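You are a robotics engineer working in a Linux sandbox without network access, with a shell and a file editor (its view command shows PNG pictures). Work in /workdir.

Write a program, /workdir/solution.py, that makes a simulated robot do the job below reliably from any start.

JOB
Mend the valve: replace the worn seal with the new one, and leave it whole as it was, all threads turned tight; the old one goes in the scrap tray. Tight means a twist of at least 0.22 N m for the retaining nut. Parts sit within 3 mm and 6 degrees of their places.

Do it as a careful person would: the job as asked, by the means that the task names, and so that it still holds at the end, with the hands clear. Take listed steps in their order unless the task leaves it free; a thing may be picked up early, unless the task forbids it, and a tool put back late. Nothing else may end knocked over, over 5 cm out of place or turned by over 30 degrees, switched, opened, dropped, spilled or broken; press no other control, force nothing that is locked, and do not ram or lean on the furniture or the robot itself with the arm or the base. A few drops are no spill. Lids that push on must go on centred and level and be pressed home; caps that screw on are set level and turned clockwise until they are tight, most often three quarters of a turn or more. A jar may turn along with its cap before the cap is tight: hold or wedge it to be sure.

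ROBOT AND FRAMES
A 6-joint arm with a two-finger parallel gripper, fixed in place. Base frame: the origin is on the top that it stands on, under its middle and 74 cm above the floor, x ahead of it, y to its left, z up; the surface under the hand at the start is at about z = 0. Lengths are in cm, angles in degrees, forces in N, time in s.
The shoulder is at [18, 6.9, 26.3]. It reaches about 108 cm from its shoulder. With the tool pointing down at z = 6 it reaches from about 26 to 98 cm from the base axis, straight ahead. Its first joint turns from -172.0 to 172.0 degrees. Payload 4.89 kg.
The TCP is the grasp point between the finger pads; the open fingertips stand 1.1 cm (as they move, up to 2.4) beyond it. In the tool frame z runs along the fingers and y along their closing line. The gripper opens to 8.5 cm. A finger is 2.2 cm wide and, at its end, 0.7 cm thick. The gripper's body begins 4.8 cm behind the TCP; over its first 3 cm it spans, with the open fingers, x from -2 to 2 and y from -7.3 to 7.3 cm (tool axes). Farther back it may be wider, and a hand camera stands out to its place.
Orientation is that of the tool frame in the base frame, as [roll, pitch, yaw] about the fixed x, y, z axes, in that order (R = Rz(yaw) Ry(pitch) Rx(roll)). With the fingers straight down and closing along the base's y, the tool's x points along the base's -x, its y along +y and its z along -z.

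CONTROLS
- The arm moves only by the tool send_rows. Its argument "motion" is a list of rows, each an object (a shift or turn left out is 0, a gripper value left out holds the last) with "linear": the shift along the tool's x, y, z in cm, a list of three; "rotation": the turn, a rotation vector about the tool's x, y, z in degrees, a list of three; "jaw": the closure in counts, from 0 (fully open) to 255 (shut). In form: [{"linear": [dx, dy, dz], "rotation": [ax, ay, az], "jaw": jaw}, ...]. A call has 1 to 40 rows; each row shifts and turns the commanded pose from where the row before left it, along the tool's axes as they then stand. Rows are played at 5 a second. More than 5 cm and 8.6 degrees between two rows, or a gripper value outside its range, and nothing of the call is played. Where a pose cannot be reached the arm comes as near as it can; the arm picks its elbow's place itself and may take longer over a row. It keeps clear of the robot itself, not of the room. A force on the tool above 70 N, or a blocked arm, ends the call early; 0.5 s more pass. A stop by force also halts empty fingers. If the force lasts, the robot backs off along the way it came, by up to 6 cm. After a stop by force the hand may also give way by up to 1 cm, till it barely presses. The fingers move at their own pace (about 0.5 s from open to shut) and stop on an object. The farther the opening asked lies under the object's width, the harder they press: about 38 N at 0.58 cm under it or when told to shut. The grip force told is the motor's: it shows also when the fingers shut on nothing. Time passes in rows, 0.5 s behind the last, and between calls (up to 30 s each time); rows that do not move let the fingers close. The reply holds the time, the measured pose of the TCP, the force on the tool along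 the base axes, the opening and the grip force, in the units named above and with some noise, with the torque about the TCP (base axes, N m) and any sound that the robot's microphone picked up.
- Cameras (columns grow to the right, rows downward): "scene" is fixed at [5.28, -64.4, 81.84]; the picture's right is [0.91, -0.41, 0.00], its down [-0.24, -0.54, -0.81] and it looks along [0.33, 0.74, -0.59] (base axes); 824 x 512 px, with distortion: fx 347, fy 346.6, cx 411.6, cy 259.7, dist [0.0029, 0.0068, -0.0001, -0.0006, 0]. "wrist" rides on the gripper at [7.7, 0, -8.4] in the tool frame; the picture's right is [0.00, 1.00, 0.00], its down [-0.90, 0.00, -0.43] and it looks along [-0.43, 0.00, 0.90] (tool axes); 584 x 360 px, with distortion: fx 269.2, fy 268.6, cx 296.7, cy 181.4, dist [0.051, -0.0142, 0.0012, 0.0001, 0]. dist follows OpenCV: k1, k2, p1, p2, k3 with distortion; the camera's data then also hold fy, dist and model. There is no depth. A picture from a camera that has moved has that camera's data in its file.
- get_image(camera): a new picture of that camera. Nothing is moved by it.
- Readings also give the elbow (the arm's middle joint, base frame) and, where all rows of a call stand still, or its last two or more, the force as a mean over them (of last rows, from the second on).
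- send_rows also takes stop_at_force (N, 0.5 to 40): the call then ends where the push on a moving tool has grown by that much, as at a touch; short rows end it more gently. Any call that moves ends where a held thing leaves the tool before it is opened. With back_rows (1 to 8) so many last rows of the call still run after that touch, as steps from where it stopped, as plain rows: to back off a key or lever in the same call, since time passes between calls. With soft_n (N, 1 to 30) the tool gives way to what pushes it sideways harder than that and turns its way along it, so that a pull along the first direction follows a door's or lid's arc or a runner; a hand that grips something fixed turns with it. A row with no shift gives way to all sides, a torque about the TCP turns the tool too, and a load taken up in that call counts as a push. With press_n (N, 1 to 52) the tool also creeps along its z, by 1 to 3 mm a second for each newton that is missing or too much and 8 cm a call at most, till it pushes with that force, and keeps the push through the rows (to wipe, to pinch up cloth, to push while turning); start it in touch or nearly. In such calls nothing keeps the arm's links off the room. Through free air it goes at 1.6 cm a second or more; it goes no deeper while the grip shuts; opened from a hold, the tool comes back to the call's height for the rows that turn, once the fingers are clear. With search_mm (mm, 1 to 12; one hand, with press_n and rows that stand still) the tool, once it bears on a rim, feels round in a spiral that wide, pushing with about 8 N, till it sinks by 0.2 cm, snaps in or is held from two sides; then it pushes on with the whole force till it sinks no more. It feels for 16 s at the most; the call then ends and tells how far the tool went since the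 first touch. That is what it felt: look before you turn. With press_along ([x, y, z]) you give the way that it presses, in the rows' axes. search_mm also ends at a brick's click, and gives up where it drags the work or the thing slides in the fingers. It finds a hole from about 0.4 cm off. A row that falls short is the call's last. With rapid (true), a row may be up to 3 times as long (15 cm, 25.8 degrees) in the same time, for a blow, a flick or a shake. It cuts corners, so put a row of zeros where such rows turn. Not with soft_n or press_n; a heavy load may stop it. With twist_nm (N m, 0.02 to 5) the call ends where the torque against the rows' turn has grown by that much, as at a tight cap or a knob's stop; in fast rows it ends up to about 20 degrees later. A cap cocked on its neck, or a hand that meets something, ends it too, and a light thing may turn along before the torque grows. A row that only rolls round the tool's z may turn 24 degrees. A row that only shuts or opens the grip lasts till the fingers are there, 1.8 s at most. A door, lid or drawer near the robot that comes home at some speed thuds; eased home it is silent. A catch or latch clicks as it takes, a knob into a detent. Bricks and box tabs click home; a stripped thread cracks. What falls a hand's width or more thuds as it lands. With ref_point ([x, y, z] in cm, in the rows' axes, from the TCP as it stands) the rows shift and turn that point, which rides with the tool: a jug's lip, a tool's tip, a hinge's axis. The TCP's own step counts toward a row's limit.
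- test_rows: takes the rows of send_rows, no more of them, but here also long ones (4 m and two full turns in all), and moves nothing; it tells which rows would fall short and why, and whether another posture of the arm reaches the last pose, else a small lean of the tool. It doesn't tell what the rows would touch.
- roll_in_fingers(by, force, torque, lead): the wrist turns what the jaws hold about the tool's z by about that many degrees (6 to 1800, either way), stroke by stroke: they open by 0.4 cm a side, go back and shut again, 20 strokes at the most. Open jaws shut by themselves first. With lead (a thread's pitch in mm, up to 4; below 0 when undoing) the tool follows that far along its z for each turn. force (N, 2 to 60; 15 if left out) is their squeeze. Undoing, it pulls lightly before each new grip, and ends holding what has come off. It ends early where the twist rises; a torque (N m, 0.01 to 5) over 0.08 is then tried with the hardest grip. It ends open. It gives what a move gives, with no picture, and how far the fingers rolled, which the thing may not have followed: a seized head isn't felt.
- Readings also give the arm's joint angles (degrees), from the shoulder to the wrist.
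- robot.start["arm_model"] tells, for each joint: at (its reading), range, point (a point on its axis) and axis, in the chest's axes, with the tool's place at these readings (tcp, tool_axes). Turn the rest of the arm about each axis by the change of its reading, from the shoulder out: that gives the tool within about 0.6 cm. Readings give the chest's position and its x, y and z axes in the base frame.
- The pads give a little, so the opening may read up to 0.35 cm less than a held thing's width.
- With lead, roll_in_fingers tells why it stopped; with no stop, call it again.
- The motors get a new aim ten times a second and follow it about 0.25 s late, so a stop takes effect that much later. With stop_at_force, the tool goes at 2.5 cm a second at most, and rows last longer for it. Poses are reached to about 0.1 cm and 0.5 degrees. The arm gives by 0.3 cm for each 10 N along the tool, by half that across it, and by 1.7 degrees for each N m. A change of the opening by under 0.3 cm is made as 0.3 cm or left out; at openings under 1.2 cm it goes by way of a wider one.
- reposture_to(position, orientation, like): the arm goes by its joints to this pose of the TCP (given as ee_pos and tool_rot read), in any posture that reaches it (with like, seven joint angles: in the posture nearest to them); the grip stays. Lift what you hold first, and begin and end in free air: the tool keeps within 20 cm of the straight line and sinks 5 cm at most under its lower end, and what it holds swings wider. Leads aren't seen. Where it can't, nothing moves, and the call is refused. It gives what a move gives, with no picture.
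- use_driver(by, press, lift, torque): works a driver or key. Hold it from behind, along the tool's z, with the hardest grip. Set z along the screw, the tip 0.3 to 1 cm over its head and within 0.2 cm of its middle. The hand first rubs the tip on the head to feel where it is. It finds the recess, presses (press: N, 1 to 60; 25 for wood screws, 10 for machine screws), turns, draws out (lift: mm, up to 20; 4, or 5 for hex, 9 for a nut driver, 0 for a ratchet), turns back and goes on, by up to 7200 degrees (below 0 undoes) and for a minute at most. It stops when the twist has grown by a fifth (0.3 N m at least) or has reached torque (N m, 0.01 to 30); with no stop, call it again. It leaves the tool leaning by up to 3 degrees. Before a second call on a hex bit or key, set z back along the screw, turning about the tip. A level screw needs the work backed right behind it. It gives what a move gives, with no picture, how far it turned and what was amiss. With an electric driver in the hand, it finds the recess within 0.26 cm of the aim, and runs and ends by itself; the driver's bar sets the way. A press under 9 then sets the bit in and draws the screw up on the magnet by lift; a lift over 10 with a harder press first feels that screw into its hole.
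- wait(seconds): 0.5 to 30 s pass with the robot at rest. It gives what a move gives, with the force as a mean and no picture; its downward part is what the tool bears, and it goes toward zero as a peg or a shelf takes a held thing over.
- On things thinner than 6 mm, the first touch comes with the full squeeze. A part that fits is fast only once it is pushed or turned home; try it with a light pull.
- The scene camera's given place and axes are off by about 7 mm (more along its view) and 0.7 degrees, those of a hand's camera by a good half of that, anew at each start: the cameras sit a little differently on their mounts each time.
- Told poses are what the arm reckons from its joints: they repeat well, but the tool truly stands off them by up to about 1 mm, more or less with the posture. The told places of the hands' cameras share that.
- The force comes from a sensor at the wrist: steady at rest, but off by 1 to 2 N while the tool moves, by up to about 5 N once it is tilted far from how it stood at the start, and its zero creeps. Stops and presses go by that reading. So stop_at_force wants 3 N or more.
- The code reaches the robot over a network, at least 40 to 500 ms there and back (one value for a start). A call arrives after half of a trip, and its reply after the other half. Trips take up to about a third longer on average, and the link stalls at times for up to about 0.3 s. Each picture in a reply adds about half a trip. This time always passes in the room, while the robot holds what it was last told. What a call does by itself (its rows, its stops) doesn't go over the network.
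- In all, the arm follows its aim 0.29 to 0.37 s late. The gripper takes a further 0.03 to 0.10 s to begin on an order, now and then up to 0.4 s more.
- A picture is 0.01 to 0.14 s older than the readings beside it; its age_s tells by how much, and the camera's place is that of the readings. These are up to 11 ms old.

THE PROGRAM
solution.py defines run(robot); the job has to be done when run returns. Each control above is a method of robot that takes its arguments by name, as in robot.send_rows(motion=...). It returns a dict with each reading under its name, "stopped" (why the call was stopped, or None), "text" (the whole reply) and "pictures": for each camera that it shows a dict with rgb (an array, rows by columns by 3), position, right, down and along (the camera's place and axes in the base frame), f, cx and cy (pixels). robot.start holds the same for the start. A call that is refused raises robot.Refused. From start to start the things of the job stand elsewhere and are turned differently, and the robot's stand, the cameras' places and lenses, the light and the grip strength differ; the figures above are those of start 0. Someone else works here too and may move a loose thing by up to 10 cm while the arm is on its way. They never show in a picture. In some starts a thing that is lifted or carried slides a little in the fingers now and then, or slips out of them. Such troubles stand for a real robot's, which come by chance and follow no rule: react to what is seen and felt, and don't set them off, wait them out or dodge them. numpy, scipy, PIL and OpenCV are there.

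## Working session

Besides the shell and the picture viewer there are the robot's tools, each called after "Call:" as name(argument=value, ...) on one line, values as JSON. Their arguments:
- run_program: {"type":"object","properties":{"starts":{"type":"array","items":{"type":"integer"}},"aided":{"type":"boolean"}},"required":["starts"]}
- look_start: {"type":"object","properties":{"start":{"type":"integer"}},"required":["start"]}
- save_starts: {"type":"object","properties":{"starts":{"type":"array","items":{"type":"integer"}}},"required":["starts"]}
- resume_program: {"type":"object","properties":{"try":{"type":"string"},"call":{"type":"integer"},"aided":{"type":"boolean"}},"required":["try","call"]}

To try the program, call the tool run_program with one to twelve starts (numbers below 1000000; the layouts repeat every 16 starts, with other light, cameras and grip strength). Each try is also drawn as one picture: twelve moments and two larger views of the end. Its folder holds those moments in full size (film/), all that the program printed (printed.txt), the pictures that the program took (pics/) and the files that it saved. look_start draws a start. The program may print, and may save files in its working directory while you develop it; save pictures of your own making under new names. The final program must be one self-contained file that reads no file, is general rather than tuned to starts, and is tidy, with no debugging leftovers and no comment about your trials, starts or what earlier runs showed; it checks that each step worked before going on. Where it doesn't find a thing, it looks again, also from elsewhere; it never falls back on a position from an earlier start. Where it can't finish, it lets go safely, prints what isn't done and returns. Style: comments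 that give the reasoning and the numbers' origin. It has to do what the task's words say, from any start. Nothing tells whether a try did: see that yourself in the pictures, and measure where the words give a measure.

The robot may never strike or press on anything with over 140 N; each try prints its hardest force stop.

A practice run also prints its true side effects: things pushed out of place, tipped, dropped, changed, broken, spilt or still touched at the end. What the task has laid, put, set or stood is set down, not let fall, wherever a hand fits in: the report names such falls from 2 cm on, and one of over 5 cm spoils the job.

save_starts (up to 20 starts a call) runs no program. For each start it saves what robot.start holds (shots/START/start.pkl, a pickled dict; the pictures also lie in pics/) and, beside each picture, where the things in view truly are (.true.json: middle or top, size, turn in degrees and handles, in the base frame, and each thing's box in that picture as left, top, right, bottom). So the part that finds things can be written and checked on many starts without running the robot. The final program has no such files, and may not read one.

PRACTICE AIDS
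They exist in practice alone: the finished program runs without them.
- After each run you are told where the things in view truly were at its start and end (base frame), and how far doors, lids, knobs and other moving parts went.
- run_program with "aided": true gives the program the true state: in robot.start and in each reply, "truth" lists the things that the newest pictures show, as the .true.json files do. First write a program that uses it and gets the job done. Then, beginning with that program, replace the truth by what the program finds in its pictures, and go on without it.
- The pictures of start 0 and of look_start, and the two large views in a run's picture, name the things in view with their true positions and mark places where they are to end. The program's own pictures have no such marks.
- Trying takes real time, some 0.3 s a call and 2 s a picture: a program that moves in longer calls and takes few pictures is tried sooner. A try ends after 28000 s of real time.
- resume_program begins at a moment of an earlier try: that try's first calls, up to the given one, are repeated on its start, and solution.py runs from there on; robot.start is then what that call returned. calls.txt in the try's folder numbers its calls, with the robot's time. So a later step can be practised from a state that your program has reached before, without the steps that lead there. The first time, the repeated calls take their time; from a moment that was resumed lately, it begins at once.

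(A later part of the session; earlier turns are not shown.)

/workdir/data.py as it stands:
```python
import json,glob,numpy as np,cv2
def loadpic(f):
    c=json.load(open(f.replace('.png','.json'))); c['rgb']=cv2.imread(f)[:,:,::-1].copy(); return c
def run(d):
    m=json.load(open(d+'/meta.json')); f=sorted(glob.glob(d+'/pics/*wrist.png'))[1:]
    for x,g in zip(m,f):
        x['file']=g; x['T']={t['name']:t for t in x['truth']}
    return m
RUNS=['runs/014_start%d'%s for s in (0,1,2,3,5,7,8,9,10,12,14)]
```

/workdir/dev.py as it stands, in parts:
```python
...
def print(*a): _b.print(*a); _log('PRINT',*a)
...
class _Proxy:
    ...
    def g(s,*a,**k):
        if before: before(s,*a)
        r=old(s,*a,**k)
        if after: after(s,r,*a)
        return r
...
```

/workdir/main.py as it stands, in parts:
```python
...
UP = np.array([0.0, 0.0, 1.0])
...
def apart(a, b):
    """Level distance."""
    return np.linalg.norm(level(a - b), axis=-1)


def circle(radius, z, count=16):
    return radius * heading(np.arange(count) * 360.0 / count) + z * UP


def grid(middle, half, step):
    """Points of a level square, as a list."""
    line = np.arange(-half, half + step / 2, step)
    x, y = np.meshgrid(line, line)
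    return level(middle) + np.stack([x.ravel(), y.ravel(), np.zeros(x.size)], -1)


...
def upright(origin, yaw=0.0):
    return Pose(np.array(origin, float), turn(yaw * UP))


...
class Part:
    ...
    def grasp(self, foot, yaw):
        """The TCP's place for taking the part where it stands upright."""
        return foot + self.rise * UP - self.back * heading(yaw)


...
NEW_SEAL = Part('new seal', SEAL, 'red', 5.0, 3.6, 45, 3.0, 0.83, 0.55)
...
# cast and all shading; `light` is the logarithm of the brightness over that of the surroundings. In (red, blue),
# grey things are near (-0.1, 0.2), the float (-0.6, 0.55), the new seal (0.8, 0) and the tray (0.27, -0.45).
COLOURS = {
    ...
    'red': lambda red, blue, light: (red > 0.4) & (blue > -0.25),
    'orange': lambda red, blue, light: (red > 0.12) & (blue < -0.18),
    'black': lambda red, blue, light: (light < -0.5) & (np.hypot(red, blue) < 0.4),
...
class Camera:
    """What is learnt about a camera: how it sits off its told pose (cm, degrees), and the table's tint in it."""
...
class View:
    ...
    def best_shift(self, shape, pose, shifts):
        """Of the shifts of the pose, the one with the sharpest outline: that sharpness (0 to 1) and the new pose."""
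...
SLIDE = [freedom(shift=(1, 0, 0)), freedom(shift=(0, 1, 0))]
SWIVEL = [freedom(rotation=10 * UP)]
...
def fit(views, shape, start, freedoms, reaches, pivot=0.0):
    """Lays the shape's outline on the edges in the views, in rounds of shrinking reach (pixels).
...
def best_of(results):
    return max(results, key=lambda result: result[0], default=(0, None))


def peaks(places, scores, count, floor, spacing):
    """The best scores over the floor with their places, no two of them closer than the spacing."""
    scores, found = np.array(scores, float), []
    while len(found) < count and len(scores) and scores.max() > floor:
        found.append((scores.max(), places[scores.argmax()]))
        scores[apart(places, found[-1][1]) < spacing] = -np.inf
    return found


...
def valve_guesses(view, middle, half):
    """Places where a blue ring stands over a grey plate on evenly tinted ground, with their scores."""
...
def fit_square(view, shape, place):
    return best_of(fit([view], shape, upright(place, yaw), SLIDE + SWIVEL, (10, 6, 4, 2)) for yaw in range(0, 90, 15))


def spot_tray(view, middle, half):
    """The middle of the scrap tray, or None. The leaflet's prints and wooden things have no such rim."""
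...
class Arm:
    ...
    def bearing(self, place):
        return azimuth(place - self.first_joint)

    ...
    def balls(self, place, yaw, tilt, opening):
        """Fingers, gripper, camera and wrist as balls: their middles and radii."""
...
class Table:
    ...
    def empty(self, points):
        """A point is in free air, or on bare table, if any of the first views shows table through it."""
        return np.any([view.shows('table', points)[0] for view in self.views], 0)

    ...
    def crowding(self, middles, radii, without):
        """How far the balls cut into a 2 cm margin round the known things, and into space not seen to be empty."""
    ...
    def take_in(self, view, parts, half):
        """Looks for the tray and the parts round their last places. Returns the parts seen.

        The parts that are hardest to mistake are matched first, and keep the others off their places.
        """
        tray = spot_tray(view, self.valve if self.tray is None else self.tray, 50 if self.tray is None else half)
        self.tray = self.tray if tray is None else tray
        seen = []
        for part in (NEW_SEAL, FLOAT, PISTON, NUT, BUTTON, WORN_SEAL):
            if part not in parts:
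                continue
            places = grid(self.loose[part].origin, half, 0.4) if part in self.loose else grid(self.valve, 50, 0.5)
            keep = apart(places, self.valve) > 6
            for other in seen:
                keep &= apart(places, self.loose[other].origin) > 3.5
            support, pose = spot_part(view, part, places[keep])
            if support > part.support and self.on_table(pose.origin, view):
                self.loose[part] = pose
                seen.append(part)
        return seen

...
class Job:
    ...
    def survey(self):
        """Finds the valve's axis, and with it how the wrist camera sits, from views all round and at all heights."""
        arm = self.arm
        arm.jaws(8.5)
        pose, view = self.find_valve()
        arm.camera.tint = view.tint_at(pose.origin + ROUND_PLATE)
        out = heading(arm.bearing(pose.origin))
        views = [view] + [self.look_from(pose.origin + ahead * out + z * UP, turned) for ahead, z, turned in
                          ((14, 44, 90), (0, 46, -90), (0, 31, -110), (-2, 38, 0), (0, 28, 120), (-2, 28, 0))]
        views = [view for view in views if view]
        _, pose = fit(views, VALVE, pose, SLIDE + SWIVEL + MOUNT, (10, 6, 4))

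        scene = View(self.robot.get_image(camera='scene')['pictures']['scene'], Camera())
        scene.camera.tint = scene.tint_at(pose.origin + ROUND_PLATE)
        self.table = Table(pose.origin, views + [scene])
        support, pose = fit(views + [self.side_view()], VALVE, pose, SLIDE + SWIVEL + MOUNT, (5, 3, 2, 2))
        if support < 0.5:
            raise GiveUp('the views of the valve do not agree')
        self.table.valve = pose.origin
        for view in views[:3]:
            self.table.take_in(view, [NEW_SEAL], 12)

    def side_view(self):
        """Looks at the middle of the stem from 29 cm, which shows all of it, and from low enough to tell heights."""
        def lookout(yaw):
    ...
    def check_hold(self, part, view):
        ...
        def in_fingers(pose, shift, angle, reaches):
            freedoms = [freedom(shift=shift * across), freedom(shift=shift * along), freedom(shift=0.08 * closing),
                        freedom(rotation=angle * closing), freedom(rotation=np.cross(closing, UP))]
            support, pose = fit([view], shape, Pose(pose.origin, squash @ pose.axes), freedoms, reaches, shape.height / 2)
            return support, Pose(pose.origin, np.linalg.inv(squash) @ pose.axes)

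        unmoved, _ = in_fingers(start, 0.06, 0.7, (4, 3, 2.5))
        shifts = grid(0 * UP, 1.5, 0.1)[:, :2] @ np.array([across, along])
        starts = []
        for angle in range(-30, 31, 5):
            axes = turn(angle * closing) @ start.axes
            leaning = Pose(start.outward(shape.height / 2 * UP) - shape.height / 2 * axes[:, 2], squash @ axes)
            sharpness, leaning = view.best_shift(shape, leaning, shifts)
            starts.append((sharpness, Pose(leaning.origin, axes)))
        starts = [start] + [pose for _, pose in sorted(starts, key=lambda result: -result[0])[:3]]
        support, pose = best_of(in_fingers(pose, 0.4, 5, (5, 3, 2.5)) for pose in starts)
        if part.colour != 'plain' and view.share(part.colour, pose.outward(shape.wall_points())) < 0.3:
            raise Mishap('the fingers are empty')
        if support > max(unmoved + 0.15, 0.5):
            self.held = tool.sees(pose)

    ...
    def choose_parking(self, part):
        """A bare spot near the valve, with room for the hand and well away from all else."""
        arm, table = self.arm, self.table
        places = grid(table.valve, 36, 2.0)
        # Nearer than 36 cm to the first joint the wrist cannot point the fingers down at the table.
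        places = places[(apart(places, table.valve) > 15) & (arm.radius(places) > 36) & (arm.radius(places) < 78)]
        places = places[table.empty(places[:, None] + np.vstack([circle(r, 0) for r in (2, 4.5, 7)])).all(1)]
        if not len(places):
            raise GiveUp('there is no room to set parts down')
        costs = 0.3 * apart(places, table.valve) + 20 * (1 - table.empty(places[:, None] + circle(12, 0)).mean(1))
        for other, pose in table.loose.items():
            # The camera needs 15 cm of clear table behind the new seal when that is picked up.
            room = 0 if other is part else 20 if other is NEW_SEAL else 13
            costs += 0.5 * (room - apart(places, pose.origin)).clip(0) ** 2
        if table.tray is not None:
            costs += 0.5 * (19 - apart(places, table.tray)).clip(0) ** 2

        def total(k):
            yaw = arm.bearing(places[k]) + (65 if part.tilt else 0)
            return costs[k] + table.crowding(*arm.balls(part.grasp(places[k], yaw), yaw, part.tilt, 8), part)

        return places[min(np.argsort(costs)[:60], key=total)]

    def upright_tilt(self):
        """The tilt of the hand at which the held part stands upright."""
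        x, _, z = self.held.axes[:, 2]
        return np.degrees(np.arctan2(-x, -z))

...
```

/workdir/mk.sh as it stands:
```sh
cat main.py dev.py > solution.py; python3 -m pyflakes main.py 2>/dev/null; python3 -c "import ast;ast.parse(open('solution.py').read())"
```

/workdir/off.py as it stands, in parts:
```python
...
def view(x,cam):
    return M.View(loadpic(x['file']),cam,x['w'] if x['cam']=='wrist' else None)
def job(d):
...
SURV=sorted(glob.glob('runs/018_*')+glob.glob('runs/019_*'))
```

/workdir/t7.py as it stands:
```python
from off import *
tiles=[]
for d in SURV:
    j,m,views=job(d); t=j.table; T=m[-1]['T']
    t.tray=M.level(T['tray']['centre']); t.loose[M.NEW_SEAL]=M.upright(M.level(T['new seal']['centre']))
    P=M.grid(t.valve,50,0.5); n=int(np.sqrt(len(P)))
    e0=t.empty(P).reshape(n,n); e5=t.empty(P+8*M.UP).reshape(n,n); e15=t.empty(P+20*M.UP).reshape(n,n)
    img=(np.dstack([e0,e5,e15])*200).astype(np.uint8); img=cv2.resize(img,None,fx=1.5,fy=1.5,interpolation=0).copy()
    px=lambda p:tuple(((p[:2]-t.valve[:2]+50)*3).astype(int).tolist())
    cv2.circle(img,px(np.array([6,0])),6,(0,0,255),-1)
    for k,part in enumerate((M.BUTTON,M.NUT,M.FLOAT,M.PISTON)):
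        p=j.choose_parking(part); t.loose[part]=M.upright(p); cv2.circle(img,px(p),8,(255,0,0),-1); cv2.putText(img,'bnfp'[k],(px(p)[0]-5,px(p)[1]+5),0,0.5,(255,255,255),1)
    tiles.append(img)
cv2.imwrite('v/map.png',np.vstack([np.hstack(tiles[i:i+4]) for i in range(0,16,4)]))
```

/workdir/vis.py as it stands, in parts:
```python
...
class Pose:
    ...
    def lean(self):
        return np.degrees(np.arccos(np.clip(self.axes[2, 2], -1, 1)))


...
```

View /workdir/v/tr.png

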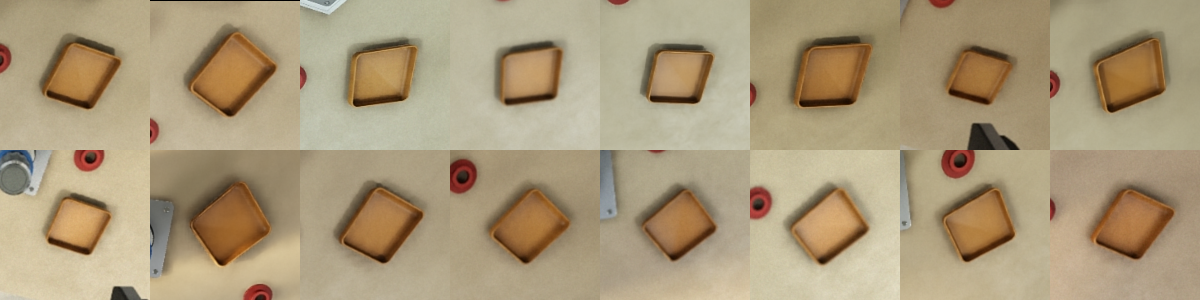

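```bash
cd /workdir && python3 - <<'EOF'
s=open('main.py').read()
def rep(a,b):
    global s
    assert s.count(a)==1,(s.count(a),a)
    s=s.replace(a,b)
rep("""    'orange': lambda red, blue, light: (red > 0.12) & (blue < -0.18),""","""    'orange': lambda red, blue, light: (red > 0.11) & (red < 0.5) & (blue < -0.06),""")
rep("""# grey things are near (-0.1, 0.2), the float (-0.6, 0.55), the new seal (0.8, 0) and the tray (0.27, -0.45).""",
"""# grey things are near (-0.1, 0.2), the float (-0.6, 0.55), the new seal (0.8, 0) and the tray (0.3, -0.45), or
# (0.17, -0.1) where it has a sheen.""")
rep("""    return best_of(fit([view], shape, upright(place, yaw), SLIDE + SWIVEL, (10, 6, 4, 2)) for yaw in range(0, 90, 15))
""","""    starts = [view.best_shift(shape, upright(place, yaw), grid(0 * UP, 2, 0.2)) for yaw in range(0, 90, 5)]
    return best_of(fit([view], shape, start, SLIDE + SWIVEL, (5, 3, 2)) for start in best_few(starts, 3))
""")
rep("""def peaks(places""","""def best_few(results, count):
    return [pose for _, pose in sorted(results, key=lambda result: -result[0])[:count]]


def peaks(places""")
rep("""        starts = [start] + [pose for _, pose in sorted(starts, key=lambda result: -result[0])[:3]]
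        support, pose = best_of(in_fingers(pose, 0.4, 5, (5, 3, 2.5)) for pose in starts)""",
"""        support, pose = best_of(in_fingers(pose, 0.4, 5, (5, 3, 2.5)) for pose in [start] + best_few(starts, 3))""")
rep("""        \"\"\"Looks for the tray and the parts round their last places. Returns the parts seen.""","""        \"\"\"Looks for the parts round their last places. Returns those seen.""")
rep("""        tray = spot_tray(view, self.valve if self.tray is None else self.tray, 50 if self.tray is None else half)
        self.tray = self.tray if tray is None else tray
""","")
rep("""        for view in views[:3]:
            self.table.take_in(view, [NEW_SEAL], 12)
""","""        for view in views[:3]:
            self.table.take_in(view, [NEW_SEAL], 12)
        trays = [tray for tray in (spot_tray(view, pose.origin, 50) for view in views) if tray is not None]
        self.table.tray = np.median(trays, 0) if trays else None
""")
a=s.index("        costs = 0.3 * apart(places, table.valve)"); b=s.index("    def upright_tilt")
s=s[:a]+'''        costs = 0.5 * apart(places, table.valve)
        # Whatever topples or is moved should stay clear of the table's edge, and of tall things like the leaflet.
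        for z, weight in ((0, 10), (8, 20)):
            costs += weight * (1 - table.empty(places[:, None] + circle(11, z)).mean(1))
        for other, pose in table.loose.items():
            # The camera needs clear table behind the new seal when that is picked up.
            room = 0 if other is part else 17 if other is NEW_SEAL else 12
            costs += 0.5 * (room - apart(places, pose.origin)).clip(0) ** 2
        if table.tray is not None:
            costs += 0.5 * (17 - apart(places, table.tray)).clip(0) ** 2

        def total(k):
            yaws = arm.bearing(places[k]) + np.array([55, 80, 105] if part.tilt else [-45, 0, 45])
            return costs[k] + min(table.crowding(*arm.balls(part.grasp(places[k], yaw), yaw, part.tilt, 8), part)
                                  for yaw in yaws)

        return places[min(np.argsort(costs)[:60], key=total)]

'''+s[b:]
open('main.py','w').write(s)
EOF
python3 t7.py; cat > t8.py <<'EOF'
from off import *
for d in SURV:
    j,m,views=job(d); t=j.table; T=m[-1]['T']; c=np.array(T['tray']['centre'])
    r=[M.spot_tray(v,t.valve,50) for v in views]
    v0=view(m[0],M.Camera()); g=M.valve_guesses(v0,t.valve,40); sup,p=M.fit_square(v0,M.VALVE,g[0][1])
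    print(d[-2:],[None if x is None else round(float(M.apart(x,c)),1) for x in r],'valve',round(sup,2),M.apart(p.origin,t.valve).round(2))
EOF
python3 t8.py
```

```text
16 [0.3, 0.3, 0.2, 0.0, 0.2, None, 0.2] valve 0.65 0.72
17 [0.5, 0.4, 2.1, 0.3, 0.7, 2.2, 0.3] valve 0.73 0.32
18 [0.2, 0.2, 0.2, 1.1, 0.3, None, 0.2] valve 0.74 0.21
19 [0.3, 0.4, 0.2, 0.0, 0.3, None, 0.3] valve 0.62 0.25
20 [0.3, 0.2, 0.2, 0.2, 0.3, None, 0.2] valve 0.8 0.11
21 [0.2, 0.2, 0.1, 1.1, 0.2, None, 0.1] valve 0.73 0.21
22 [0.3, None, 0.2, 0.2, 1.2, None, None] valve 0.75 0.41
23 [0.3, 0.4, 0.1, 0.7, 0.2, None, 0.3] valve 0.75 0.24
24 [0.3, 1.2, 0.5, 0.2, 0.3, None, 0.3] valve 0.75 0.4
25 [0.2, 0.4, 0.2, 0.4, 0.2, 0.2, 0.1] valve 0.76 0.3
26 [0.5, 0.4, 0.2, 0.2, 0.5, None, 0.6] valve 0.7 0.28
27 [1.0, 0.4, 0.7, 1.0, 0.7, None, 0.6] valve 0.65 0.26
28 [0.4, 0.2, 0.1, 0.1, 0.3, None, 0.3] valve 0.65 0.66
29 [0.7, 0.4, 0.3, 0.3, 0.7, None, 0.3] valve 0.65 0.84
30 [0.7, 0.4, 0.3, 0.1, 0.6, None, 0.3] valve 0.69 0.94
31 [0.2, 0.4, 0.3, 1.3, 0.2, None, 0.2] valve 0.71 0.97
```

View /workdir/v/map.png

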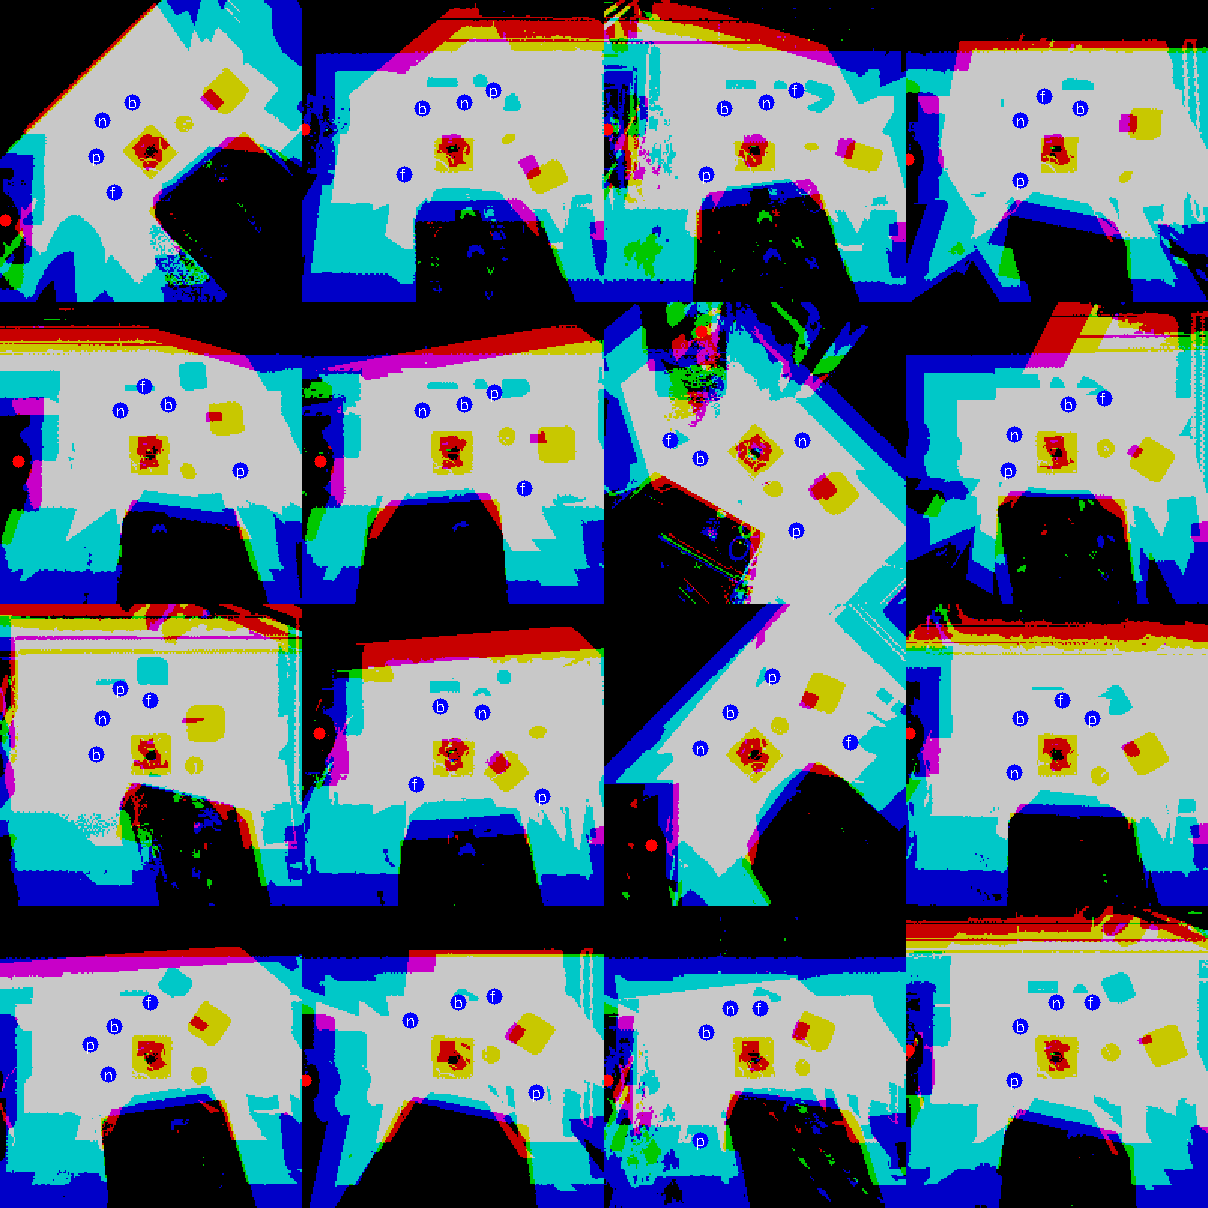

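```bash
cd /workdir && sh mk.sh && cat > rep.py <<'EOF'
import sys,glob,re
for d in sorted(glob.glob('runs/%s_*'%sys.argv[1])):
    L=open(d+'/log.txt').read().split('\n')
    out=[]; part=''
    for l in L:
        if l.startswith('====='): part=l[6:]
        if l.startswith(('PRINT','Trace','  File')) or re.match(r'[A-Za-z.]*(Error|Refused)',l):
            if 'valve is whole' not in l: out.append('  '+l[:200])
        m=re.match(r'## (hold|grip|locate) (.*?) (\[[^\]]*\] )?\(\[([^\]]*)\], .lean., ([\d.]+), (\d+)',l)
        if m:
            e=[abs(float(x)) for x in m.group(4).split(',')]
            if max(e)>0.3 or abs(float(m.group(5))-int(m.group(6)))>3: out.append('  '+part+': '+l[:120])
        if l.startswith('## twist'): tw=l[9:13]
        m=re.match(r'## yaw (-?\d+) crowd ([\d.]+)',l)
        if m and float(m.group(2))>19: out.append('  '+part+': '+l)
    print(d,[l for l in L if l.startswith(('cpu','## twist'))]); print('\n'.join(out)) if out else 0
EOF
```

```text
(no output)
```

Call:
run_program(starts=[32,33,34,35,36,37,38,39,40,41,42,43], aided=true)

```text
start 32: the program ran to its end; ended at 878 s after 292 calls; force stops 0; side effects: none; picture: runs/020_start32/film.png
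truly, at the start (base frame, cm): new seal middle [65.3, -32.8, 0.8], turned 51.0 degrees; piston middle [54.3, -23.5, 9.2], turned -45.0 degrees; float middle [54.3, -23.5, 13.6], turned -45.0 degrees; retaining nut middle [54.3, -23.5, 16.7], turned -45.0 degrees; flush button middle [54.3, -23.5, 20.0], turned -45.0 degrees; worn seal middle [54.3, -23.5, 5.8], turned -45.0 degrees; valve scrap top [78.5, -43.2, 0.4], turned -44.0 degrees
truly, at the end (base frame, cm): new seal middle [54.3, -23.5, 5.8], turned 64.0 degrees; piston middle [54.3, -23.4, 9.2], turned -45.0 degrees; float middle [54.2, -23.4, 13.6], turned -45.0 degrees; retaining nut middle [54.3, -23.5, 16.7], turned -52.0 degrees; flush button middle [54.3, -23.5, 20.0], turned -45.0 degrees; worn seal middle [78.4, -43.2, 1.2], turned 1.0 degrees; valve scrap top [78.5, -43.3, 0.4], turned -44.0 degrees
float: it does not go down the stem; trying again
The valve is whole on its new seal, the nut is tight, and the worn seal lies in the scrap tray.

start 33: the program ran to its end; ended at 917 s after 303 calls; force stops 0; side effects: none; picture: runs/020_start33/film.png
truly, at the start (base frame, cm): new seal middle [72.7, 1.6, 0.8], turned 11.0 degrees; piston middle [55.0, 6.8, 9.2], turned 0.0 degrees; float middle [55.0, 6.8, 13.6], turned 0.0 degrees; retaining nut middle [55.0, 6.8, 16.7], turned 0.0 degrees; flush button middle [55.0, 6.8, 20.0], turned 0.0 degrees; worn seal middle [55.0, 6.8, 5.8], turned 0.0 degrees; valve scrap top [85.0, 13.6, 0.4], turned -25.0 degrees
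truly, at the end (base frame, cm): new seal middle [55.0, 6.8, 5.8], turned 48.0 degrees; piston middle [55.1, 6.8, 9.2], turned -2.0 degrees; float middle [54.9, 6.7, 13.6], turned 0.0 degrees; retaining nut middle [55.0, 6.8, 16.8], turned 12.0 degrees; flush button middle [55.0, 6.8, 20.0], turned 10.0 degrees; worn seal middle [85.1, 13.7, 1.2], turned 67.0 degrees; valve scrap top [85.0, 13.6, 0.4], turned -25.0 degrees
retaining nut: it slipped out of the fingers; trying again
float: it is no longer where it was seen; trying again
The valve is whole on its new seal, the nut is tight, and the worn seal lies in the scrap tray.

start 34: the program ran to its end; ended at 329 s after 69 calls; force stops 0; side effects: valve nut is still touched; picture: runs/020_start34/film.png
truly, at the start (base frame, cm): new seal middle [73.9, 3.7, 0.8], turned -126.0 degrees; piston middle [55.0, 6.8, 9.2], turned 0.0 degrees; float middle [55.0, 6.8, 13.6], turned 0.0 degrees; retaining nut middle [55.0, 6.8, 16.7], turned 0.0 degrees; flush button middle [55.0, 6.8, 20.0], turned 0.0 degrees; worn seal middle [55.0, 6.8, 5.8], turned 0.0 degrees; valve scrap top [90.5, 6.6, 0.4], turned 16.0 degrees; leaflet middle [57.7, 28.7, 13.3], turned -8.0 degrees
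truly, at the end (base frame, cm): new seal middle [73.9, 3.7, 0.8], turned -126.0 degrees; piston middle [55.0, 6.8, 9.2], turned 0.0 degrees; float middle [55.0, 6.8, 13.6], turned 0.0 degrees; retaining nut middle [58.9, -9.2, 36.5], turned -14.0 degrees; flush button middle [47.0, -9.1, 1.3], turned -51.0 degrees; worn seal middle [55.0, 6.8, 5.8], turned 0.0 degrees; valve scrap top [90.5, 6.6, 0.4], turned 16.0 degrees
Stopped: there is no room for the retaining nut. Not done: take off the retaining nut; take off the float; take off the piston; lay the worn seal in the scrap tray; put on the new seal; put on the piston; put on the float; put on the retaining nut; tighten the retaining nut; put on the flush button.

start 35: the program ran to its end; ended at 968 s after 351 calls; force stops 0; side effects: none; picture: runs/020_start35/film.png
truly, at the start (base frame, cm): new seal middle [76.8, 4.2, 0.8], turned -28.0 degrees; piston middle [55.0, -3.2, 9.2], turned 0.0 degrees; float middle [55.0, -3.2, 13.6], turned 0.0 degrees; retaining nut middle [55.0, -3.2, 16.7], turned 0.0 degrees; flush button middle [55.0, -3.2, 20.0], turned 0.0 degrees; worn seal middle [55.0, -3.2, 5.8], turned 0.0 degrees; valve scrap top [83.3, -13.2, 0.4], turned 5.0 degrees
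truly, at the end (base frame, cm): new seal middle [55.0, -3.2, 5.8], turned -115.0 degrees; piston middle [54.9, -3.2, 9.2], turned 1.0 degrees; float middle [55.0, -3.3, 13.6], turned 0.0 degrees; retaining nut middle [55.0, -3.2, 16.7], turned -25.0 degrees; flush button middle [55.0, -3.2, 20.0], turned 0.0 degrees; worn seal middle [83.3, -13.2, 1.2], turned 62.0 degrees; valve scrap top [83.3, -13.2, 0.4], turned 5.0 degrees; scrap tray middle [83.3, -13.2, 1.1], turned 5.0 degrees
new seal: it has slid in the fingers; trying again
new seal: it has slid in the fingers; trying again
new seal: it has slid in the fingers; trying again
The valve is whole on its new seal, the nut is tight, and the worn seal lies in the scrap tray.

start 36: the program ran to its end; ended at 329 s after 94 calls; force stops 0; side effects: none; picture: runs/020_start36/film.png
truly, at the start (base frame, cm): new seal middle [62.9, 2.4, 0.8], turned -66.0 degrees; piston middle [50.0, -3.2, 9.2], turned 0.0 degrees; float middle [50.0, -3.2, 13.6], turned 0.0 degrees; retaining nut middle [50.0, -3.2, 16.7], turned 0.0 degrees; flush button middle [50.0, -3.2, 20.0], turned 0.0 degrees; worn seal middle [50.0, -3.2, 5.8], turned 0.0 degrees; valve scrap top [75.2, -15.3, 0.4], turned -7.0 degrees; leaflet middle [60.8, 27.2, 13.3], turned 8.0 degrees
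truly, at the end (base frame, cm): new seal middle [62.9, 2.4, 0.8], turned -66.0 degrees; piston middle [50.0, -3.2, 9.2], turned 0.0 degrees; float middle [50.0, -3.2, 13.6], turned 0.0 degrees; retaining nut middle [58.1, -17.2, 1.4], turned 12.0 degrees; flush button middle [38.0, -17.3, 1.3], turned 9.0 degrees; worn seal middle [50.0, -3.2, 5.8], turned 0.0 degrees; valve scrap top [75.2, -15.3, 0.4], turned -7.0 degrees; scrap tray middle [75.2, -15.3, 1.1], turned -7.0 degrees
float: the arm cannot get there; trying again
float: the arm cannot get there; trying again
float: the arm cannot get there; trying again
float: the arm cannot get there; trying again
float: the arm cannot get there; trying again
float: the arm cannot get there; trying again
Stopped: the float failed 6 times. Not done: take off the float; take off the piston; lay the worn seal in the scrap tray; put on the new seal; put on the piston; put on the float; put on the retaining nut; tighten the retaining nut; put on the flush button.

start 37: the program ran to its end; ended at 866 s after 286 calls; force stops 0; side effects: none; picture: runs/020_start37/film.png
truly, at the start (base frame, cm): new seal middle [67.9, -8.6, 0.8], turned -121.0 degrees; piston middle [50.0, -3.2, 9.2], turned 0.0 degrees; float middle [50.0, -3.2, 13.6], turned 0.0 degrees; retaining nut middle [50.0, -3.2, 16.7], turned 0.0 degrees; flush button middle [50.0, -3.2, 20.0], turned 0.0 degrees; worn seal middle [50.0, -3.2, 5.8], turned 0.0 degrees; valve scrap top [83.8, -6.3, 0.4], turned -2.0 degrees
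truly, at the end (base frame, cm): new seal middle [50.0, -3.2, 5.8], turned -98.0 degrees; piston middle [50.1, -3.2, 9.2], turned -1.0 degrees; float middle [50.0, -3.3, 13.6], turned 4.0 degrees; retaining nut middle [50.0, -3.2, 16.7], turned -8.0 degrees; flush button middle [50.0, -3.2, 20.0], turned 0.0 degrees; worn seal middle [83.8, -6.1, 1.2], turned -80.0 degrees; valve scrap top [83.8, -6.3, 0.4], turned -2.0 degrees
new seal: the fingers are empty; trying again
The valve is whole on its new seal, the nut is tight, and the worn seal lies in the scrap tray.

start 38: the program ran to its end; ended at 604 s after 221 calls; force stops 0; side effects: none; picture: runs/020_start38/film.png
truly, at the start (base frame, cm): new seal middle [29.4, 52.2, 0.8], turned 117.0 degrees; piston middle [23.5, 40.2, 9.2], turned 45.0 degrees; float middle [23.5, 40.2, 13.6], turned 45.0 degrees; retaining nut middle [23.5, 40.2, 16.7], turned 45.0 degrees; flush button middle [23.5, 40.2, 20.0], turned 45.0 degrees; worn seal middle [23.5, 40.2, 5.8], turned 45.0 degrees; valve scrap top [49.7, 53.5, 0.4], turned 50.0 degrees
truly, at the end (base frame, cm): new seal middle [23.5, 40.2, 5.8], turned 18.0 degrees; piston middle [23.4, 40.1, 9.2], turned 45.0 degrees; float middle [-2.5, 36.1, 1.8], turned 22.0 degrees; retaining nut middle [39.5, 36.2, 1.4], turned 48.0 degrees; flush button middle [7.5, 42.2, 1.3], turned 67.0 degrees; worn seal middle [49.5, 53.4, 1.2], turned 100.0 degrees; valve scrap top [49.7, 53.5, 0.4], turned 50.0 degrees; leaflet middle [4.0, 64.8, 13.3], turned 30.0 degrees
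piston: it does not go down the stem; trying again
Stopped: the float is nowhere to be seen. Not done: put on the float; put on the retaining nut; tighten the retaining nut; put on the flush button.

start 39: the program ran to its end; ended at 915 s after 289 calls; force stops 0; side effects: none; picture: runs/020_start39/film.png
truly, at the start (base frame, cm): new seal middle [76.1, 5.3, 0.8], turned -74.0 degrees; piston middle [60.0, 6.8, 9.2], turned 0.0 degrees; float middle [60.0, 6.8, 13.6], turned 0.0 degrees; retaining nut middle [60.0, 6.8, 16.7], turned 0.0 degrees; flush button middle [60.0, 6.8, 20.0], turned 0.0 degrees; worn seal middle [60.0, 6.8, 5.8], turned 0.0 degrees; valve scrap top [91.0, 9.0, 0.4], turned -148.0 degrees
truly, at the end (base frame, cm): new seal middle [60.0, 6.8, 5.8], turned -141.0 degrees; piston middle [60.0, 6.7, 9.2], turned 9.0 degrees; float middle [60.0, 6.8, 13.6], turned -10.0 degrees; retaining nut middle [60.0, 6.8, 16.7], turned 0.0 degrees; flush button middle [60.0, 6.8, 20.0], turned -1.0 degrees; worn seal middle [91.1, 8.9, 1.2], turned 54.0 degrees; valve scrap top [91.0, 9.0, 0.4], turned -148.0 degrees
new seal: it has slid in the fingers; trying again
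The valve is whole on its new seal, the nut is tight, and the worn seal lies in the scrap tray.

start 40: the program ran to its end; ended at 908 s after 303 calls; force stops 0; side effects: none; picture: runs/020_start40/film.png
truly, at the start (base frame, cm): new seal middle [74.3, 20.4, 0.8], turned -92.0 degrees; piston middle [60.0, 16.8, 9.2], turned 0.0 degrees; float middle [60.0, 16.8, 13.6], turned 0.0 degrees; retaining nut middle [60.0, 16.8, 16.7], turned 0.0 degrees; flush button middle [60.0, 16.8, 20.0], turned 0.0 degrees; worn seal middle [60.0, 16.8, 5.8], turned 0.0 degrees; valve scrap top [77.9, 6.2, 0.4], turned 88.0 degrees
truly, at the end (base frame, cm): new seal middle [60.0, 16.8, 5.8], turned -58.0 degrees; piston middle [59.9, 16.8, 9.2], turned -5.0 degrees; float middle [59.9, 16.8, 13.6], turned 3.0 degrees; retaining nut middle [60.0, 16.8, 16.7], turned -2.0 degrees; flush button middle [60.0, 16.8, 20.0], turned 9.0 degrees; worn seal middle [78.0, 6.1, 1.2], turned 41.0 degrees; valve scrap top [77.9, 6.2, 0.4], turned 88.0 degrees
new seal: it has slid in the fingers; trying again
flush button: it is no longer where it was seen; trying again
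The valve is whole on its new seal, the nut is tight, and the worn seal lies in the scrap tray.

start 41: the program ran to its end; ended at 877 s after 264 calls; force stops 0; side effects: none; picture: runs/020_start41/film.png
truly, at the start (base frame, cm): new seal middle [77.9, -1.6, 0.8], turned 90.0 degrees; piston middle [50.0, 6.8, 9.2], turned 0.0 degrees; float middle [50.0, 6.8, 13.6], turned 0.0 degrees; retaining nut middle [50.0, 6.8, 16.7], turned 0.0 degrees; flush button middle [50.0, 6.8, 20.0], turned 0.0 degrees; worn seal middle [50.0, 6.8, 5.8], turned 0.0 degrees; valve scrap top [67.6, 11.2, 0.4], turned -132.0 degrees
truly, at the end (base frame, cm): new seal middle [50.0, 6.8, 5.8], turned 60.0 degrees; piston middle [50.1, 6.9, 9.2], turned -1.0 degrees; float middle [50.0, 6.7, 13.6], turned 0.0 degrees; retaining nut middle [50.0, 6.8, 16.8], turned 16.0 degrees; flush button middle [50.0, 6.8, 20.0], turned 1.0 degrees; worn seal middle [67.6, 11.2, 1.2], turned 71.0 degrees; valve scrap top [67.6, 11.2, 0.4], turned -132.0 degrees; scrap tray middle [67.6, 11.2, 1.1], turned -132.0 degrees
The valve is whole on its new seal, the nut is tight, and the worn seal lies in the scrap tray.

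start 42: the program ran to its end; ended at 394 s after 126 calls; force stops 0; side effects: none; picture: runs/020_start42/film.png
truly, at the start (base frame, cm): new seal middle [48.6, -40.3, 0.8], turned 173.0 degrees; piston middle [40.2, -30.5, 9.2], turned -45.0 degrees; float middle [40.2, -30.5, 13.6], turned -45.0 degrees; retaining nut middle [40.2, -30.5, 16.7], turned -45.0 degrees; flush button middle [40.2, -30.5, 20.0], turned -45.0 degrees; worn seal middle [40.2, -30.5, 5.8], turned -45.0 degrees; valve scrap top [62.6, -51.2, 0.4], turned -67.0 degrees
truly, at the end (base frame, cm): new seal middle [48.6, -40.3, 0.8], turned 173.0 degrees; piston middle [46.2, -56.5, 2.6], turned -128.0 degrees; float middle [72.1, -34.6, 1.8], turned -91.0 degrees; retaining nut middle [24.2, -36.6, 1.4], turned -53.0 degrees; flush button middle [32.1, -44.5, 1.3], turned -63.0 degrees; worn seal middle [40.2, -30.5, 5.8], turned -45.0 degrees; valve scrap top [62.6, -51.2, 0.4], turned -67.0 degrees; scrap tray middle [62.6, -51.2, 1.1], turned -67.0 degrees
worn seal: the arm cannot get there; trying again
worn seal: the arm cannot get there; trying again
worn seal: the arm cannot get there; trying again
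worn seal: the arm cannot get there; trying again
worn seal: the arm cannot get there; trying again
worn seal: the arm cannot get there; trying again
Stopped: the worn seal failed 6 times. Not done: lay the worn seal in the scrap tray; put on the new seal; put on the piston; put on the float; put on the retaining nut; tighten the retaining nut; put on the flush button.

start 43: the program ran to its end; ended at 890 s after 344 calls; force stops 0; side effects: none; picture: runs/020_start43/film.png
truly, at the start (base frame, cm): new seal middle [69.0, 13.8, 0.8], turned -11.0 degrees; piston middle [55.0, 6.8, 9.2], turned 0.0 degrees; float middle [55.0, 6.8, 13.6], turned 0.0 degrees; retaining nut middle [55.0, 6.8, 16.7], turned 0.0 degrees; flush button middle [55.0, 6.8, 20.0], turned 0.0 degrees; worn seal middle [55.0, 6.8, 5.8], turned 0.0 degrees; valve scrap top [84.2, 6.5, 0.4], turned -30.0 degrees
truly, at the end (base frame, cm): new seal middle [55.0, 6.8, 5.8], turned -44.0 degrees; piston middle [55.0, 6.7, 9.2], turned 10.0 degrees; float middle [39.0, 14.6, 1.8], turned 51.0 degrees; retaining nut middle [66.9, -3.2, 1.4], turned 7.0 degrees; flush button middle [42.9, -3.3, 1.3], turned -23.0 degrees; worn seal middle [84.1, 6.5, 1.2], turned 57.0 degrees; valve scrap top [84.2, 6.5, 0.4], turned -30.0 degrees; leaflet middle [59.2, 36.4, 13.3], turned 3.0 degrees
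float: it does not go down the stem; trying again
float: it does not go down the stem; trying again
float: it does not go down the stem; trying again
float: it does not go down the stem; trying again
float: it does not go down the stem; trying again
float: it does not go down the stem; trying again
Stopped: the float failed 6 times. Not done: put on the float; put on the retaining nut; tighten the retaining nut; put on the flush button.
```

```bash
cd /workdir; python3 rep.py 020 | grep -v "cannot get\|go down"; echo; tail -32 runs/020_start34/log.txt | cut -c1-170
```

```text
runs/020_start32 ['## twist 0.5', 'cpu 14.19600751']
runs/020_start33 ['## twist 0.63', 'cpu 13.747697295']
  PRINT retaining nut: it slipped out of the fingers; trying again
  piston park: ## hold piston ([0.03, -0.05, 0.03], 'lean', 4.0, 8)
  PRINT float: it is no longer where it was seen; trying again
runs/020_start34 ['cpu 6.508019342']
  : ## yaw 135 crowd 19.7
  PRINT Stopped: there is no room for the retaining nut. Not done: take off the retaining nut; take off the float; take off the piston; lay the worn seal in the scrap tray; put on the new seal; put on t
runs/020_start35 ['## twist 0.73', 'cpu 18.646513863']
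  new seal put_on: ## hold new seal ([-0.11, -0.07, 0.25], 'lean', 8.0, 1)
  PRINT new seal: it has slid in the fingers; trying again
  new seal put_on: ## hold new seal ([-0.11, -0.05, 0.23], 'lean', 8.0, 1)
  new seal put_on: ## hold new seal ([0.04, -0.13, 0.19], 'lean', 0.0, 9)
  new seal put_on: ## hold new seal ([0.14, 0.09, 0.17], 'lean', 8.0, 0)
  PRINT new seal: it has slid in the fingers; trying again
  new seal put_on: ## hold new seal ([0.16, 0.11, 0.22], 'lean', 8.0, 0)
  new seal put_on: ## hold new seal ([0.02, 0.09, 0.19], 'lean', 1.0, 8)
  new seal put_on: ## hold new seal ([0.27, 0.31, 0.17], 'lean', 7.0, 0)
  PRINT new seal: it has slid in the fingers; trying again
  new seal put_on: ## hold new seal ([0.36, 0.34, 0.12], 'lean', 7.0, 0)
  new seal put_on: ## hold new seal ([-0.13, 0.39, 0.17], 'lean', 0.0, 7)
runs/020_start36 ['cpu 5.440410819999999']
  PRINT Stopped: the float failed 6 times. Not done: take off the float; take off the piston; lay the worn seal in the scrap tray; put on the new seal; put on the piston; put on the float; put on the re
runs/020_start37 ['## twist 0.68', 'cpu 13.802911403']
  worn seal scrap: ## hold worn seal ([-0.09, -0.01, 0.31], 'lean', 0.0, 0)
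  worn seal scrap: ## hold worn seal ([-0.06, 0.03, 0.32], 'lean', 0.0, 0)
  PRINT new seal: the fingers are empty; trying again
runs/020_start38 ['cpu 12.784044463999999']
  worn seal scrap: ## hold worn seal ([-0.0, -0.04, 0.37], 'lean', 0.0, 0)
  worn seal scrap: ## yaw 15 crowd 23.3
  new seal put_on: ## hold new seal ([-0.0, 0.14, 0.07], 'lean', 8.0, 0)
  PRINT Stopped: the float is nowhere to be seen. Not done: put on the float; put on the retaining nut; tighten the retaining nut; put on the flush button.
runs/020_start39 ['## twist 0.84', 'cpu 14.655489628']
  retaining nut park: ## hold retaining nut ([-0.02, 0.04, 0.32], 'lean', 0.0, 0)
  new seal put_on: ## hold new seal ([-0.03, 0.21, 0.21], 'lean', 8.0, 0)
  new seal put_on: ## hold new seal ([0.05, 0.13, 0.18], 'lean', 9.0, 0)
  PRINT new seal: it has slid in the fingers; trying again
  new seal put_on: ## hold new seal ([0.12, 0.17, 0.18], 'lean', 9.0, 0)
  new seal put_on: ## hold new seal ([0.13, 0.04, 0.29], 'lean', 0.0, 9)
runs/020_start40 ['## twist 0.64', 'cpu 14.598410368000001']
  worn seal scrap: ## hold worn seal ([-0.07, -0.05, 0.33], 'lean', 0.0, 0)
  worn seal scrap: ## hold worn seal ([0.08, 0.02, 0.33], 'lean', 0.0, 0)
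  new seal put_on: ## hold new seal ([-0.03, 0.1, 0.18], 'lean', 8.0, 0)
  new seal put_on: ## hold new seal ([-0.05, 0.06, 0.22], 'lean', 8.0, 1)
  PRINT new seal: it has slid in the fingers; trying again
  new seal put_on: ## hold new seal ([-0.05, 0.05, 0.24], 'lean', 8.0, 1)
  new seal put_on: ## hold new seal ([0.02, 0.03, 0.18], 'lean', 0.0, 8)
  PRINT flush button: it is no longer where it was seen; trying again
runs/020_start41 ['## twist 0.5', 'cpu 12.762002418']
runs/020_start42 ['cpu 7.865385557999999']
  PRINT Stopped: the worn seal failed 6 times. Not done: lay the worn seal in the scrap tray; put on the new seal; put on the piston; put on the float; put on the retaining nut; tighten the retaining nu
runs/020_start43 ['cpu 19.478294989000002']
  : ## yaw 135 crowd 19.3
  new seal put_on: ## yaw 135 crowd 19.3
  piston put_on: ## yaw 135 crowd 19.3
  PRINT Stopped: the float failed 6 times. Not done: put on the float; put on the retaining nut; tighten the retaining nut; put on the flush button.

===== retaining nut park
## yaw -5 crowd 7.7
47 take_from_stem/travel 82.6 [54.91, 6.94, 25.46] F [0.5, 0.0, 0.4] Tz 0.0 w 6.4   
48 take_from_stem/jaws 84.3 [54.91, 6.93, 25.46] F [0.4, 0.0, 0.2] Tz 0.0 w 6.79   
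49 take_from_stem/go 88.4 [54.95, 6.72, 17.89] F [0.8, -0.3, 0.0] Tz 0.01 w 6.79   
## grip retaining nut ([-0.04, 0.01, 0.03], 'lean', 0.0, 0)
50 grip/jaws 90.1 [54.94, 6.79, 17.9] F [1.4, 1.4, 1.9] Tz -0.13 w 4.8   
51 unscrew_nut/roll 152.4 [54.96, 6.8, 18.18] F [0.5, -0.3, 0.5] Tz -0.01 w 7.06  ['fingers rolled: -681.0'] 
52 unscrew_nut/roll 218.0 [54.98, 6.79, 18.78] F [0.7, -0.2, 0.2] Tz -0.02 w 7.06  ['fingers rolled: -720.0'] 
53 unscrew_nut/roll 283.8 [54.98, 6.75, 19.19] F [0.4, -0.2, 0.6] Tz -0.01 w 6.98  ['fingers rolled: -720.0'] 
54 unscrew_nut/roll 302.4 [54.88, 6.77, 19.83] F [0.4, 0.0, -0.1] Tz -0.01 w 4.72  ['fingers rolled: -180.0'] it has come off its thread and is still held
55 take_from_stem/shift 305.3 [54.9, 6.76, 23.46] F [0.5, 0.1, 0.1] Tz -0.02 w 4.72 ([0.1, -0.1, -1.5], 1)  
56 look ['take_from_stem', 'look']
## hold retaining nut ([-0.11, 0.03, -0.01], 'lean', 2.0, 1)
## park [4.0, -16.0, 0.0]
## yaw 5 crowd 3.3
59 hover/travel 313.9 [59.03, -9.28, 11.83] F [0.9, 0.4, 0.3] Tz 0.01 w 4.72 ([-0.0, -0.0, -1.5], 1)  
60 look ['hover', 'look']
## hold retaining nut ([-0.03, 0.06, 0.06], 'lean', 0.0, 2)
## park [4.0, -16.0, 0.0]
## yaw 5 crowd 3.3
63 hover/travel 319.1 [59.06, -9.2, 11.76] F [0.6, 0.5, 0.2] Tz 0.0 w 4.72 ([-0.1, 0.0, -1.5], 1)  
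64 look ['hover', 'look']
## hold retaining nut ([0.0, 0.04, -0.01], 'lean', 0.0, 2)
## park [4.0, -16.0, 0.0]
## yaw 5 crowd 3.3
67 hover/travel 324.3 [58.95, -9.23, 11.83] F [0.8, 0.3, 0.6] Tz 0.0 w 4.72 ([-0.1, 0.0, -1.5], 1)  
68 look ['hover', 'look']
## hold retaining nut ([-0.01, 0.01, 0.06], 'lean', 0.0, 2)
PRINT Stopped: there is no room for the retaining nut. Not done: take off the retaining nut; take off the float; take off the piston; lay the worn seal in the scrap tray;
69 withdraw/shift 329.1 [58.99, -9.23, 38.04] F [0.9, 0.0, 0.4] Tz -0.01 w 4.72 ([-0.1, 0.0, -1.5], 2)  
cpu 6.508019342
```

```bash
cd /workdir && grep -A22 "===== float park" runs/020_start36/log.txt | cut -c1-200; grep -A12 "===== worn seal" runs/020_start42/log.txt | cut -c1-200;  grep -A28 "===== float put" runs/020_start43/log.txt | cut -c1-170
```

```text
===== float park
## yaw 25 crowd 5.3
65 test would fall short: row 5 (row 5: the arm would meet the robot's body; short by 3.0 cm and 0.0 degrees; no clear
66 test would fall short: row 9 (row 9: the arm would meet the robot's body; short by 3.0 cm and 0.0 degrees; no clear
PRINT float: the arm cannot get there; trying again
67 make_safe/jaws 307.4 [58.13, -17.25, 10.75] F [0.6, -0.3, 0.2] Tz -0.01 w 7.77   
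68 make_safe/shift 310.5 [58.04, -17.29, 28.07] F [-0.0, -0.1, 0.3] Tz 0.0 w 7.77   
## yaw 25 crowd 5.3
70 test would fall short: row 4 (row 4: the arm would meet the robot's body; short by 3.0 cm and 0.0 degrees; no clear
71 test would fall short: row 8 (row 8: the arm would meet the robot's body; short by 3.0 cm and 0.0 degrees; no clear
PRINT float: the arm cannot get there; trying again
72 make_safe/jaws 312.3 [58.05, -17.29, 28.06] F [0.2, -0.2, 0.1] Tz -0.02 w 7.77   
73 make_safe/shift 313.7 [58.05, -17.29, 28.07] F [0.1, -0.2, 0.1] Tz 0.0 w 7.77   
## yaw 25 crowd 5.3
75 test would fall short: row 4 (row 4: the arm would meet the robot's body; short by 3.0 cm and 0.0 degrees; no clear
76 test would fall short: row 8 (row 8: the arm would meet the robot's body; short by 3.0 cm and 0.0 degrees; no clear
PRINT float: the arm cannot get there; trying again
77 make_safe/jaws 315.5 [58.05, -17.29, 28.06] F [0.2, -0.2, 0.1] Tz -0.01 w 7.77   
78 make_safe/shift 316.9 [58.05, -17.29, 28.07] F [0.2, -0.2, 0.1] Tz 0.0 w 7.77   
## yaw 25 crowd 5.3
80 test would fall short: row 4 (row 4: the arm would meet the robot's body; short by 3.0 cm and 0.0 degrees; no clear
81 test would fall short: row 8 (row 8: the arm would meet the robot's body; short by 3.0 cm and 0.0 degrees; no clear
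PRINT float: the arm cannot get there; trying again
===== worn seal scrap
## yaw 5 crowd 17.3
97 test would fall short: row 6, 7 (row 6: the arm would meet the robot's body; short by 6.7 cm and 0.0 degrees; anoth
98 test would fall short: row 8, 9 (row 8: the arm would meet the robot's body; short by 6.7 cm and 0.0 degrees; anoth
PRINT worn seal: the arm cannot get there; trying again
99 make_safe/jaws 373.1 [45.88, -56.27, 11.35] F [-1.2, 1.1, -3.0] Tz 0.04 w 7.37   
100 make_safe/shift 376.1 [45.85, -56.27, 28.02] F [-1.6, 0.8, -3.1] Tz 0.08 w 7.37   
## yaw 5 crowd 17.3
102 test would fall short: row 5, 6 (row 5: the arm would meet the robot's body; short by 6.7 cm and 0.0 degrees; anoth
103 test would fall short: row 7, 8 (row 7: the arm would meet the robot's body; short by 6.7 cm and 0.0 degrees; anoth
PRINT worn seal: the arm cannot get there; trying again
104 make_safe/jaws 377.8 [45.85, -56.27, 28.0] F [-1.6, 0.9, -3.1] Tz 0.08 w 7.37   
105 make_safe/shift 379.2 [45.85, -56.27, 28.0] F [-1.6, 0.9, -3.1] Tz 0.07 w 7.37   
===== float put_on
170 locate/jaws 545.1 [65.64, -0.59, 24.15] F [-0.5, 0.2, 0.6] Tz -0.03 w 8.42   
172 lookouts/look_from 549.4 [38.27, 8.55, 29.94] F [0.1, -0.5, 0.1] Tz 0.0 w 8.42   
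173 look ['look_from', 'look']
## locate float [38.91, 14.39, 0.0] ([-0.09, -0.11, 0.0], 'lean', 0.0, 0)
## yaw 85 crowd 0.2
176 take_from_table/travel 555.3 [40.09, 11.13, 9.36] F [-1.1, -0.2, -0.1] Tz -0.09 w 8.42   
177 look ['take_from_table', 'look']
178 take_from_table/jaws 557.6 [40.08, 11.14, 9.37] F [-0.9, -0.2, 0.0] Tz -0.08 w 7.76   
179 take_from_table/go 561.8 [39.02, 14.08, 2.45] F [-0.8, -0.2, 0.1] Tz -0.07 w 7.76   
## grip float ([-0.07, -0.05, 0.0], 'lean', 0.0, 0)
180 grip/jaws 563.5 [39.02, 14.07, 2.46] F [-0.9, -0.4, 0.5] Tz -0.08 w 5.81   
## yaw 55 crowd 6.0
183 put_on/travel 569.0 [54.8, 6.43, 24.47] F [-1.0, -1.2, 0.1] Tz -0.01 w 5.81 ([0.3, 0.4, -0.7], 0)  
184 look ['put_on', 'look']
## hold float ([0.0, 0.24, 0.02], 'lean', 1.0, 0)
185 bring/put_on 571.6 [54.57, 6.15, 23.37] F [-0.4, -1.2, -0.2] Tz 0.04 w 5.81 ([0.2, 0.3, -0.7], 1)  
186 lower_to/shift 574.2 [54.62, 6.21, 20.7] F [1.5, 0.6, 0.5] Tz 0.02 w 5.81 ([0.3, 0.4, -0.6], 0)  stopped in row 9: the force on the tool changed by
PRINT float: it does not go down the stem; trying again
187 make_safe/shift 578.4 [54.56, 6.15, 28.0] F [-0.5, -0.8, -0.7] Tz 0.0 w 5.81 ([0.2, 0.3, -0.6], 0)  
188 look ['make_safe', 'look']
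## hold float ([0.07, 0.25, -0.05], 'lean', 0.0, 0)
## park [-16.0, 8.0, 0.0]
## yaw 85 crowd 0.0
191 hover/travel 584.1 [39.16, 14.08, 11.49] F [-0.9, -0.6, 0.1] Tz -0.08 w 5.81 ([-0.1, 0.4, -0.7], 1)  
192 look ['hover', 'look']
## hold float ([-0.17, 0.21, 0.03], 'lean', 0.0, 1)
193 park/set_down 588.6 [39.16, 14.1, 4.97] F [-1.0, -0.4, -0.2] Tz -0.09 w 5.81 ([-0.1, 0.5, -0.7], 1)  
194 set_down/shift 592.0 [39.16, 14.14, 2.49] F [-0.9, -0.3, 0.7] Tz -0.06 w 5.81 ([-0.1, 0.5, -0.7], 1)  stopped in row 13: the force on the tool changed b
```

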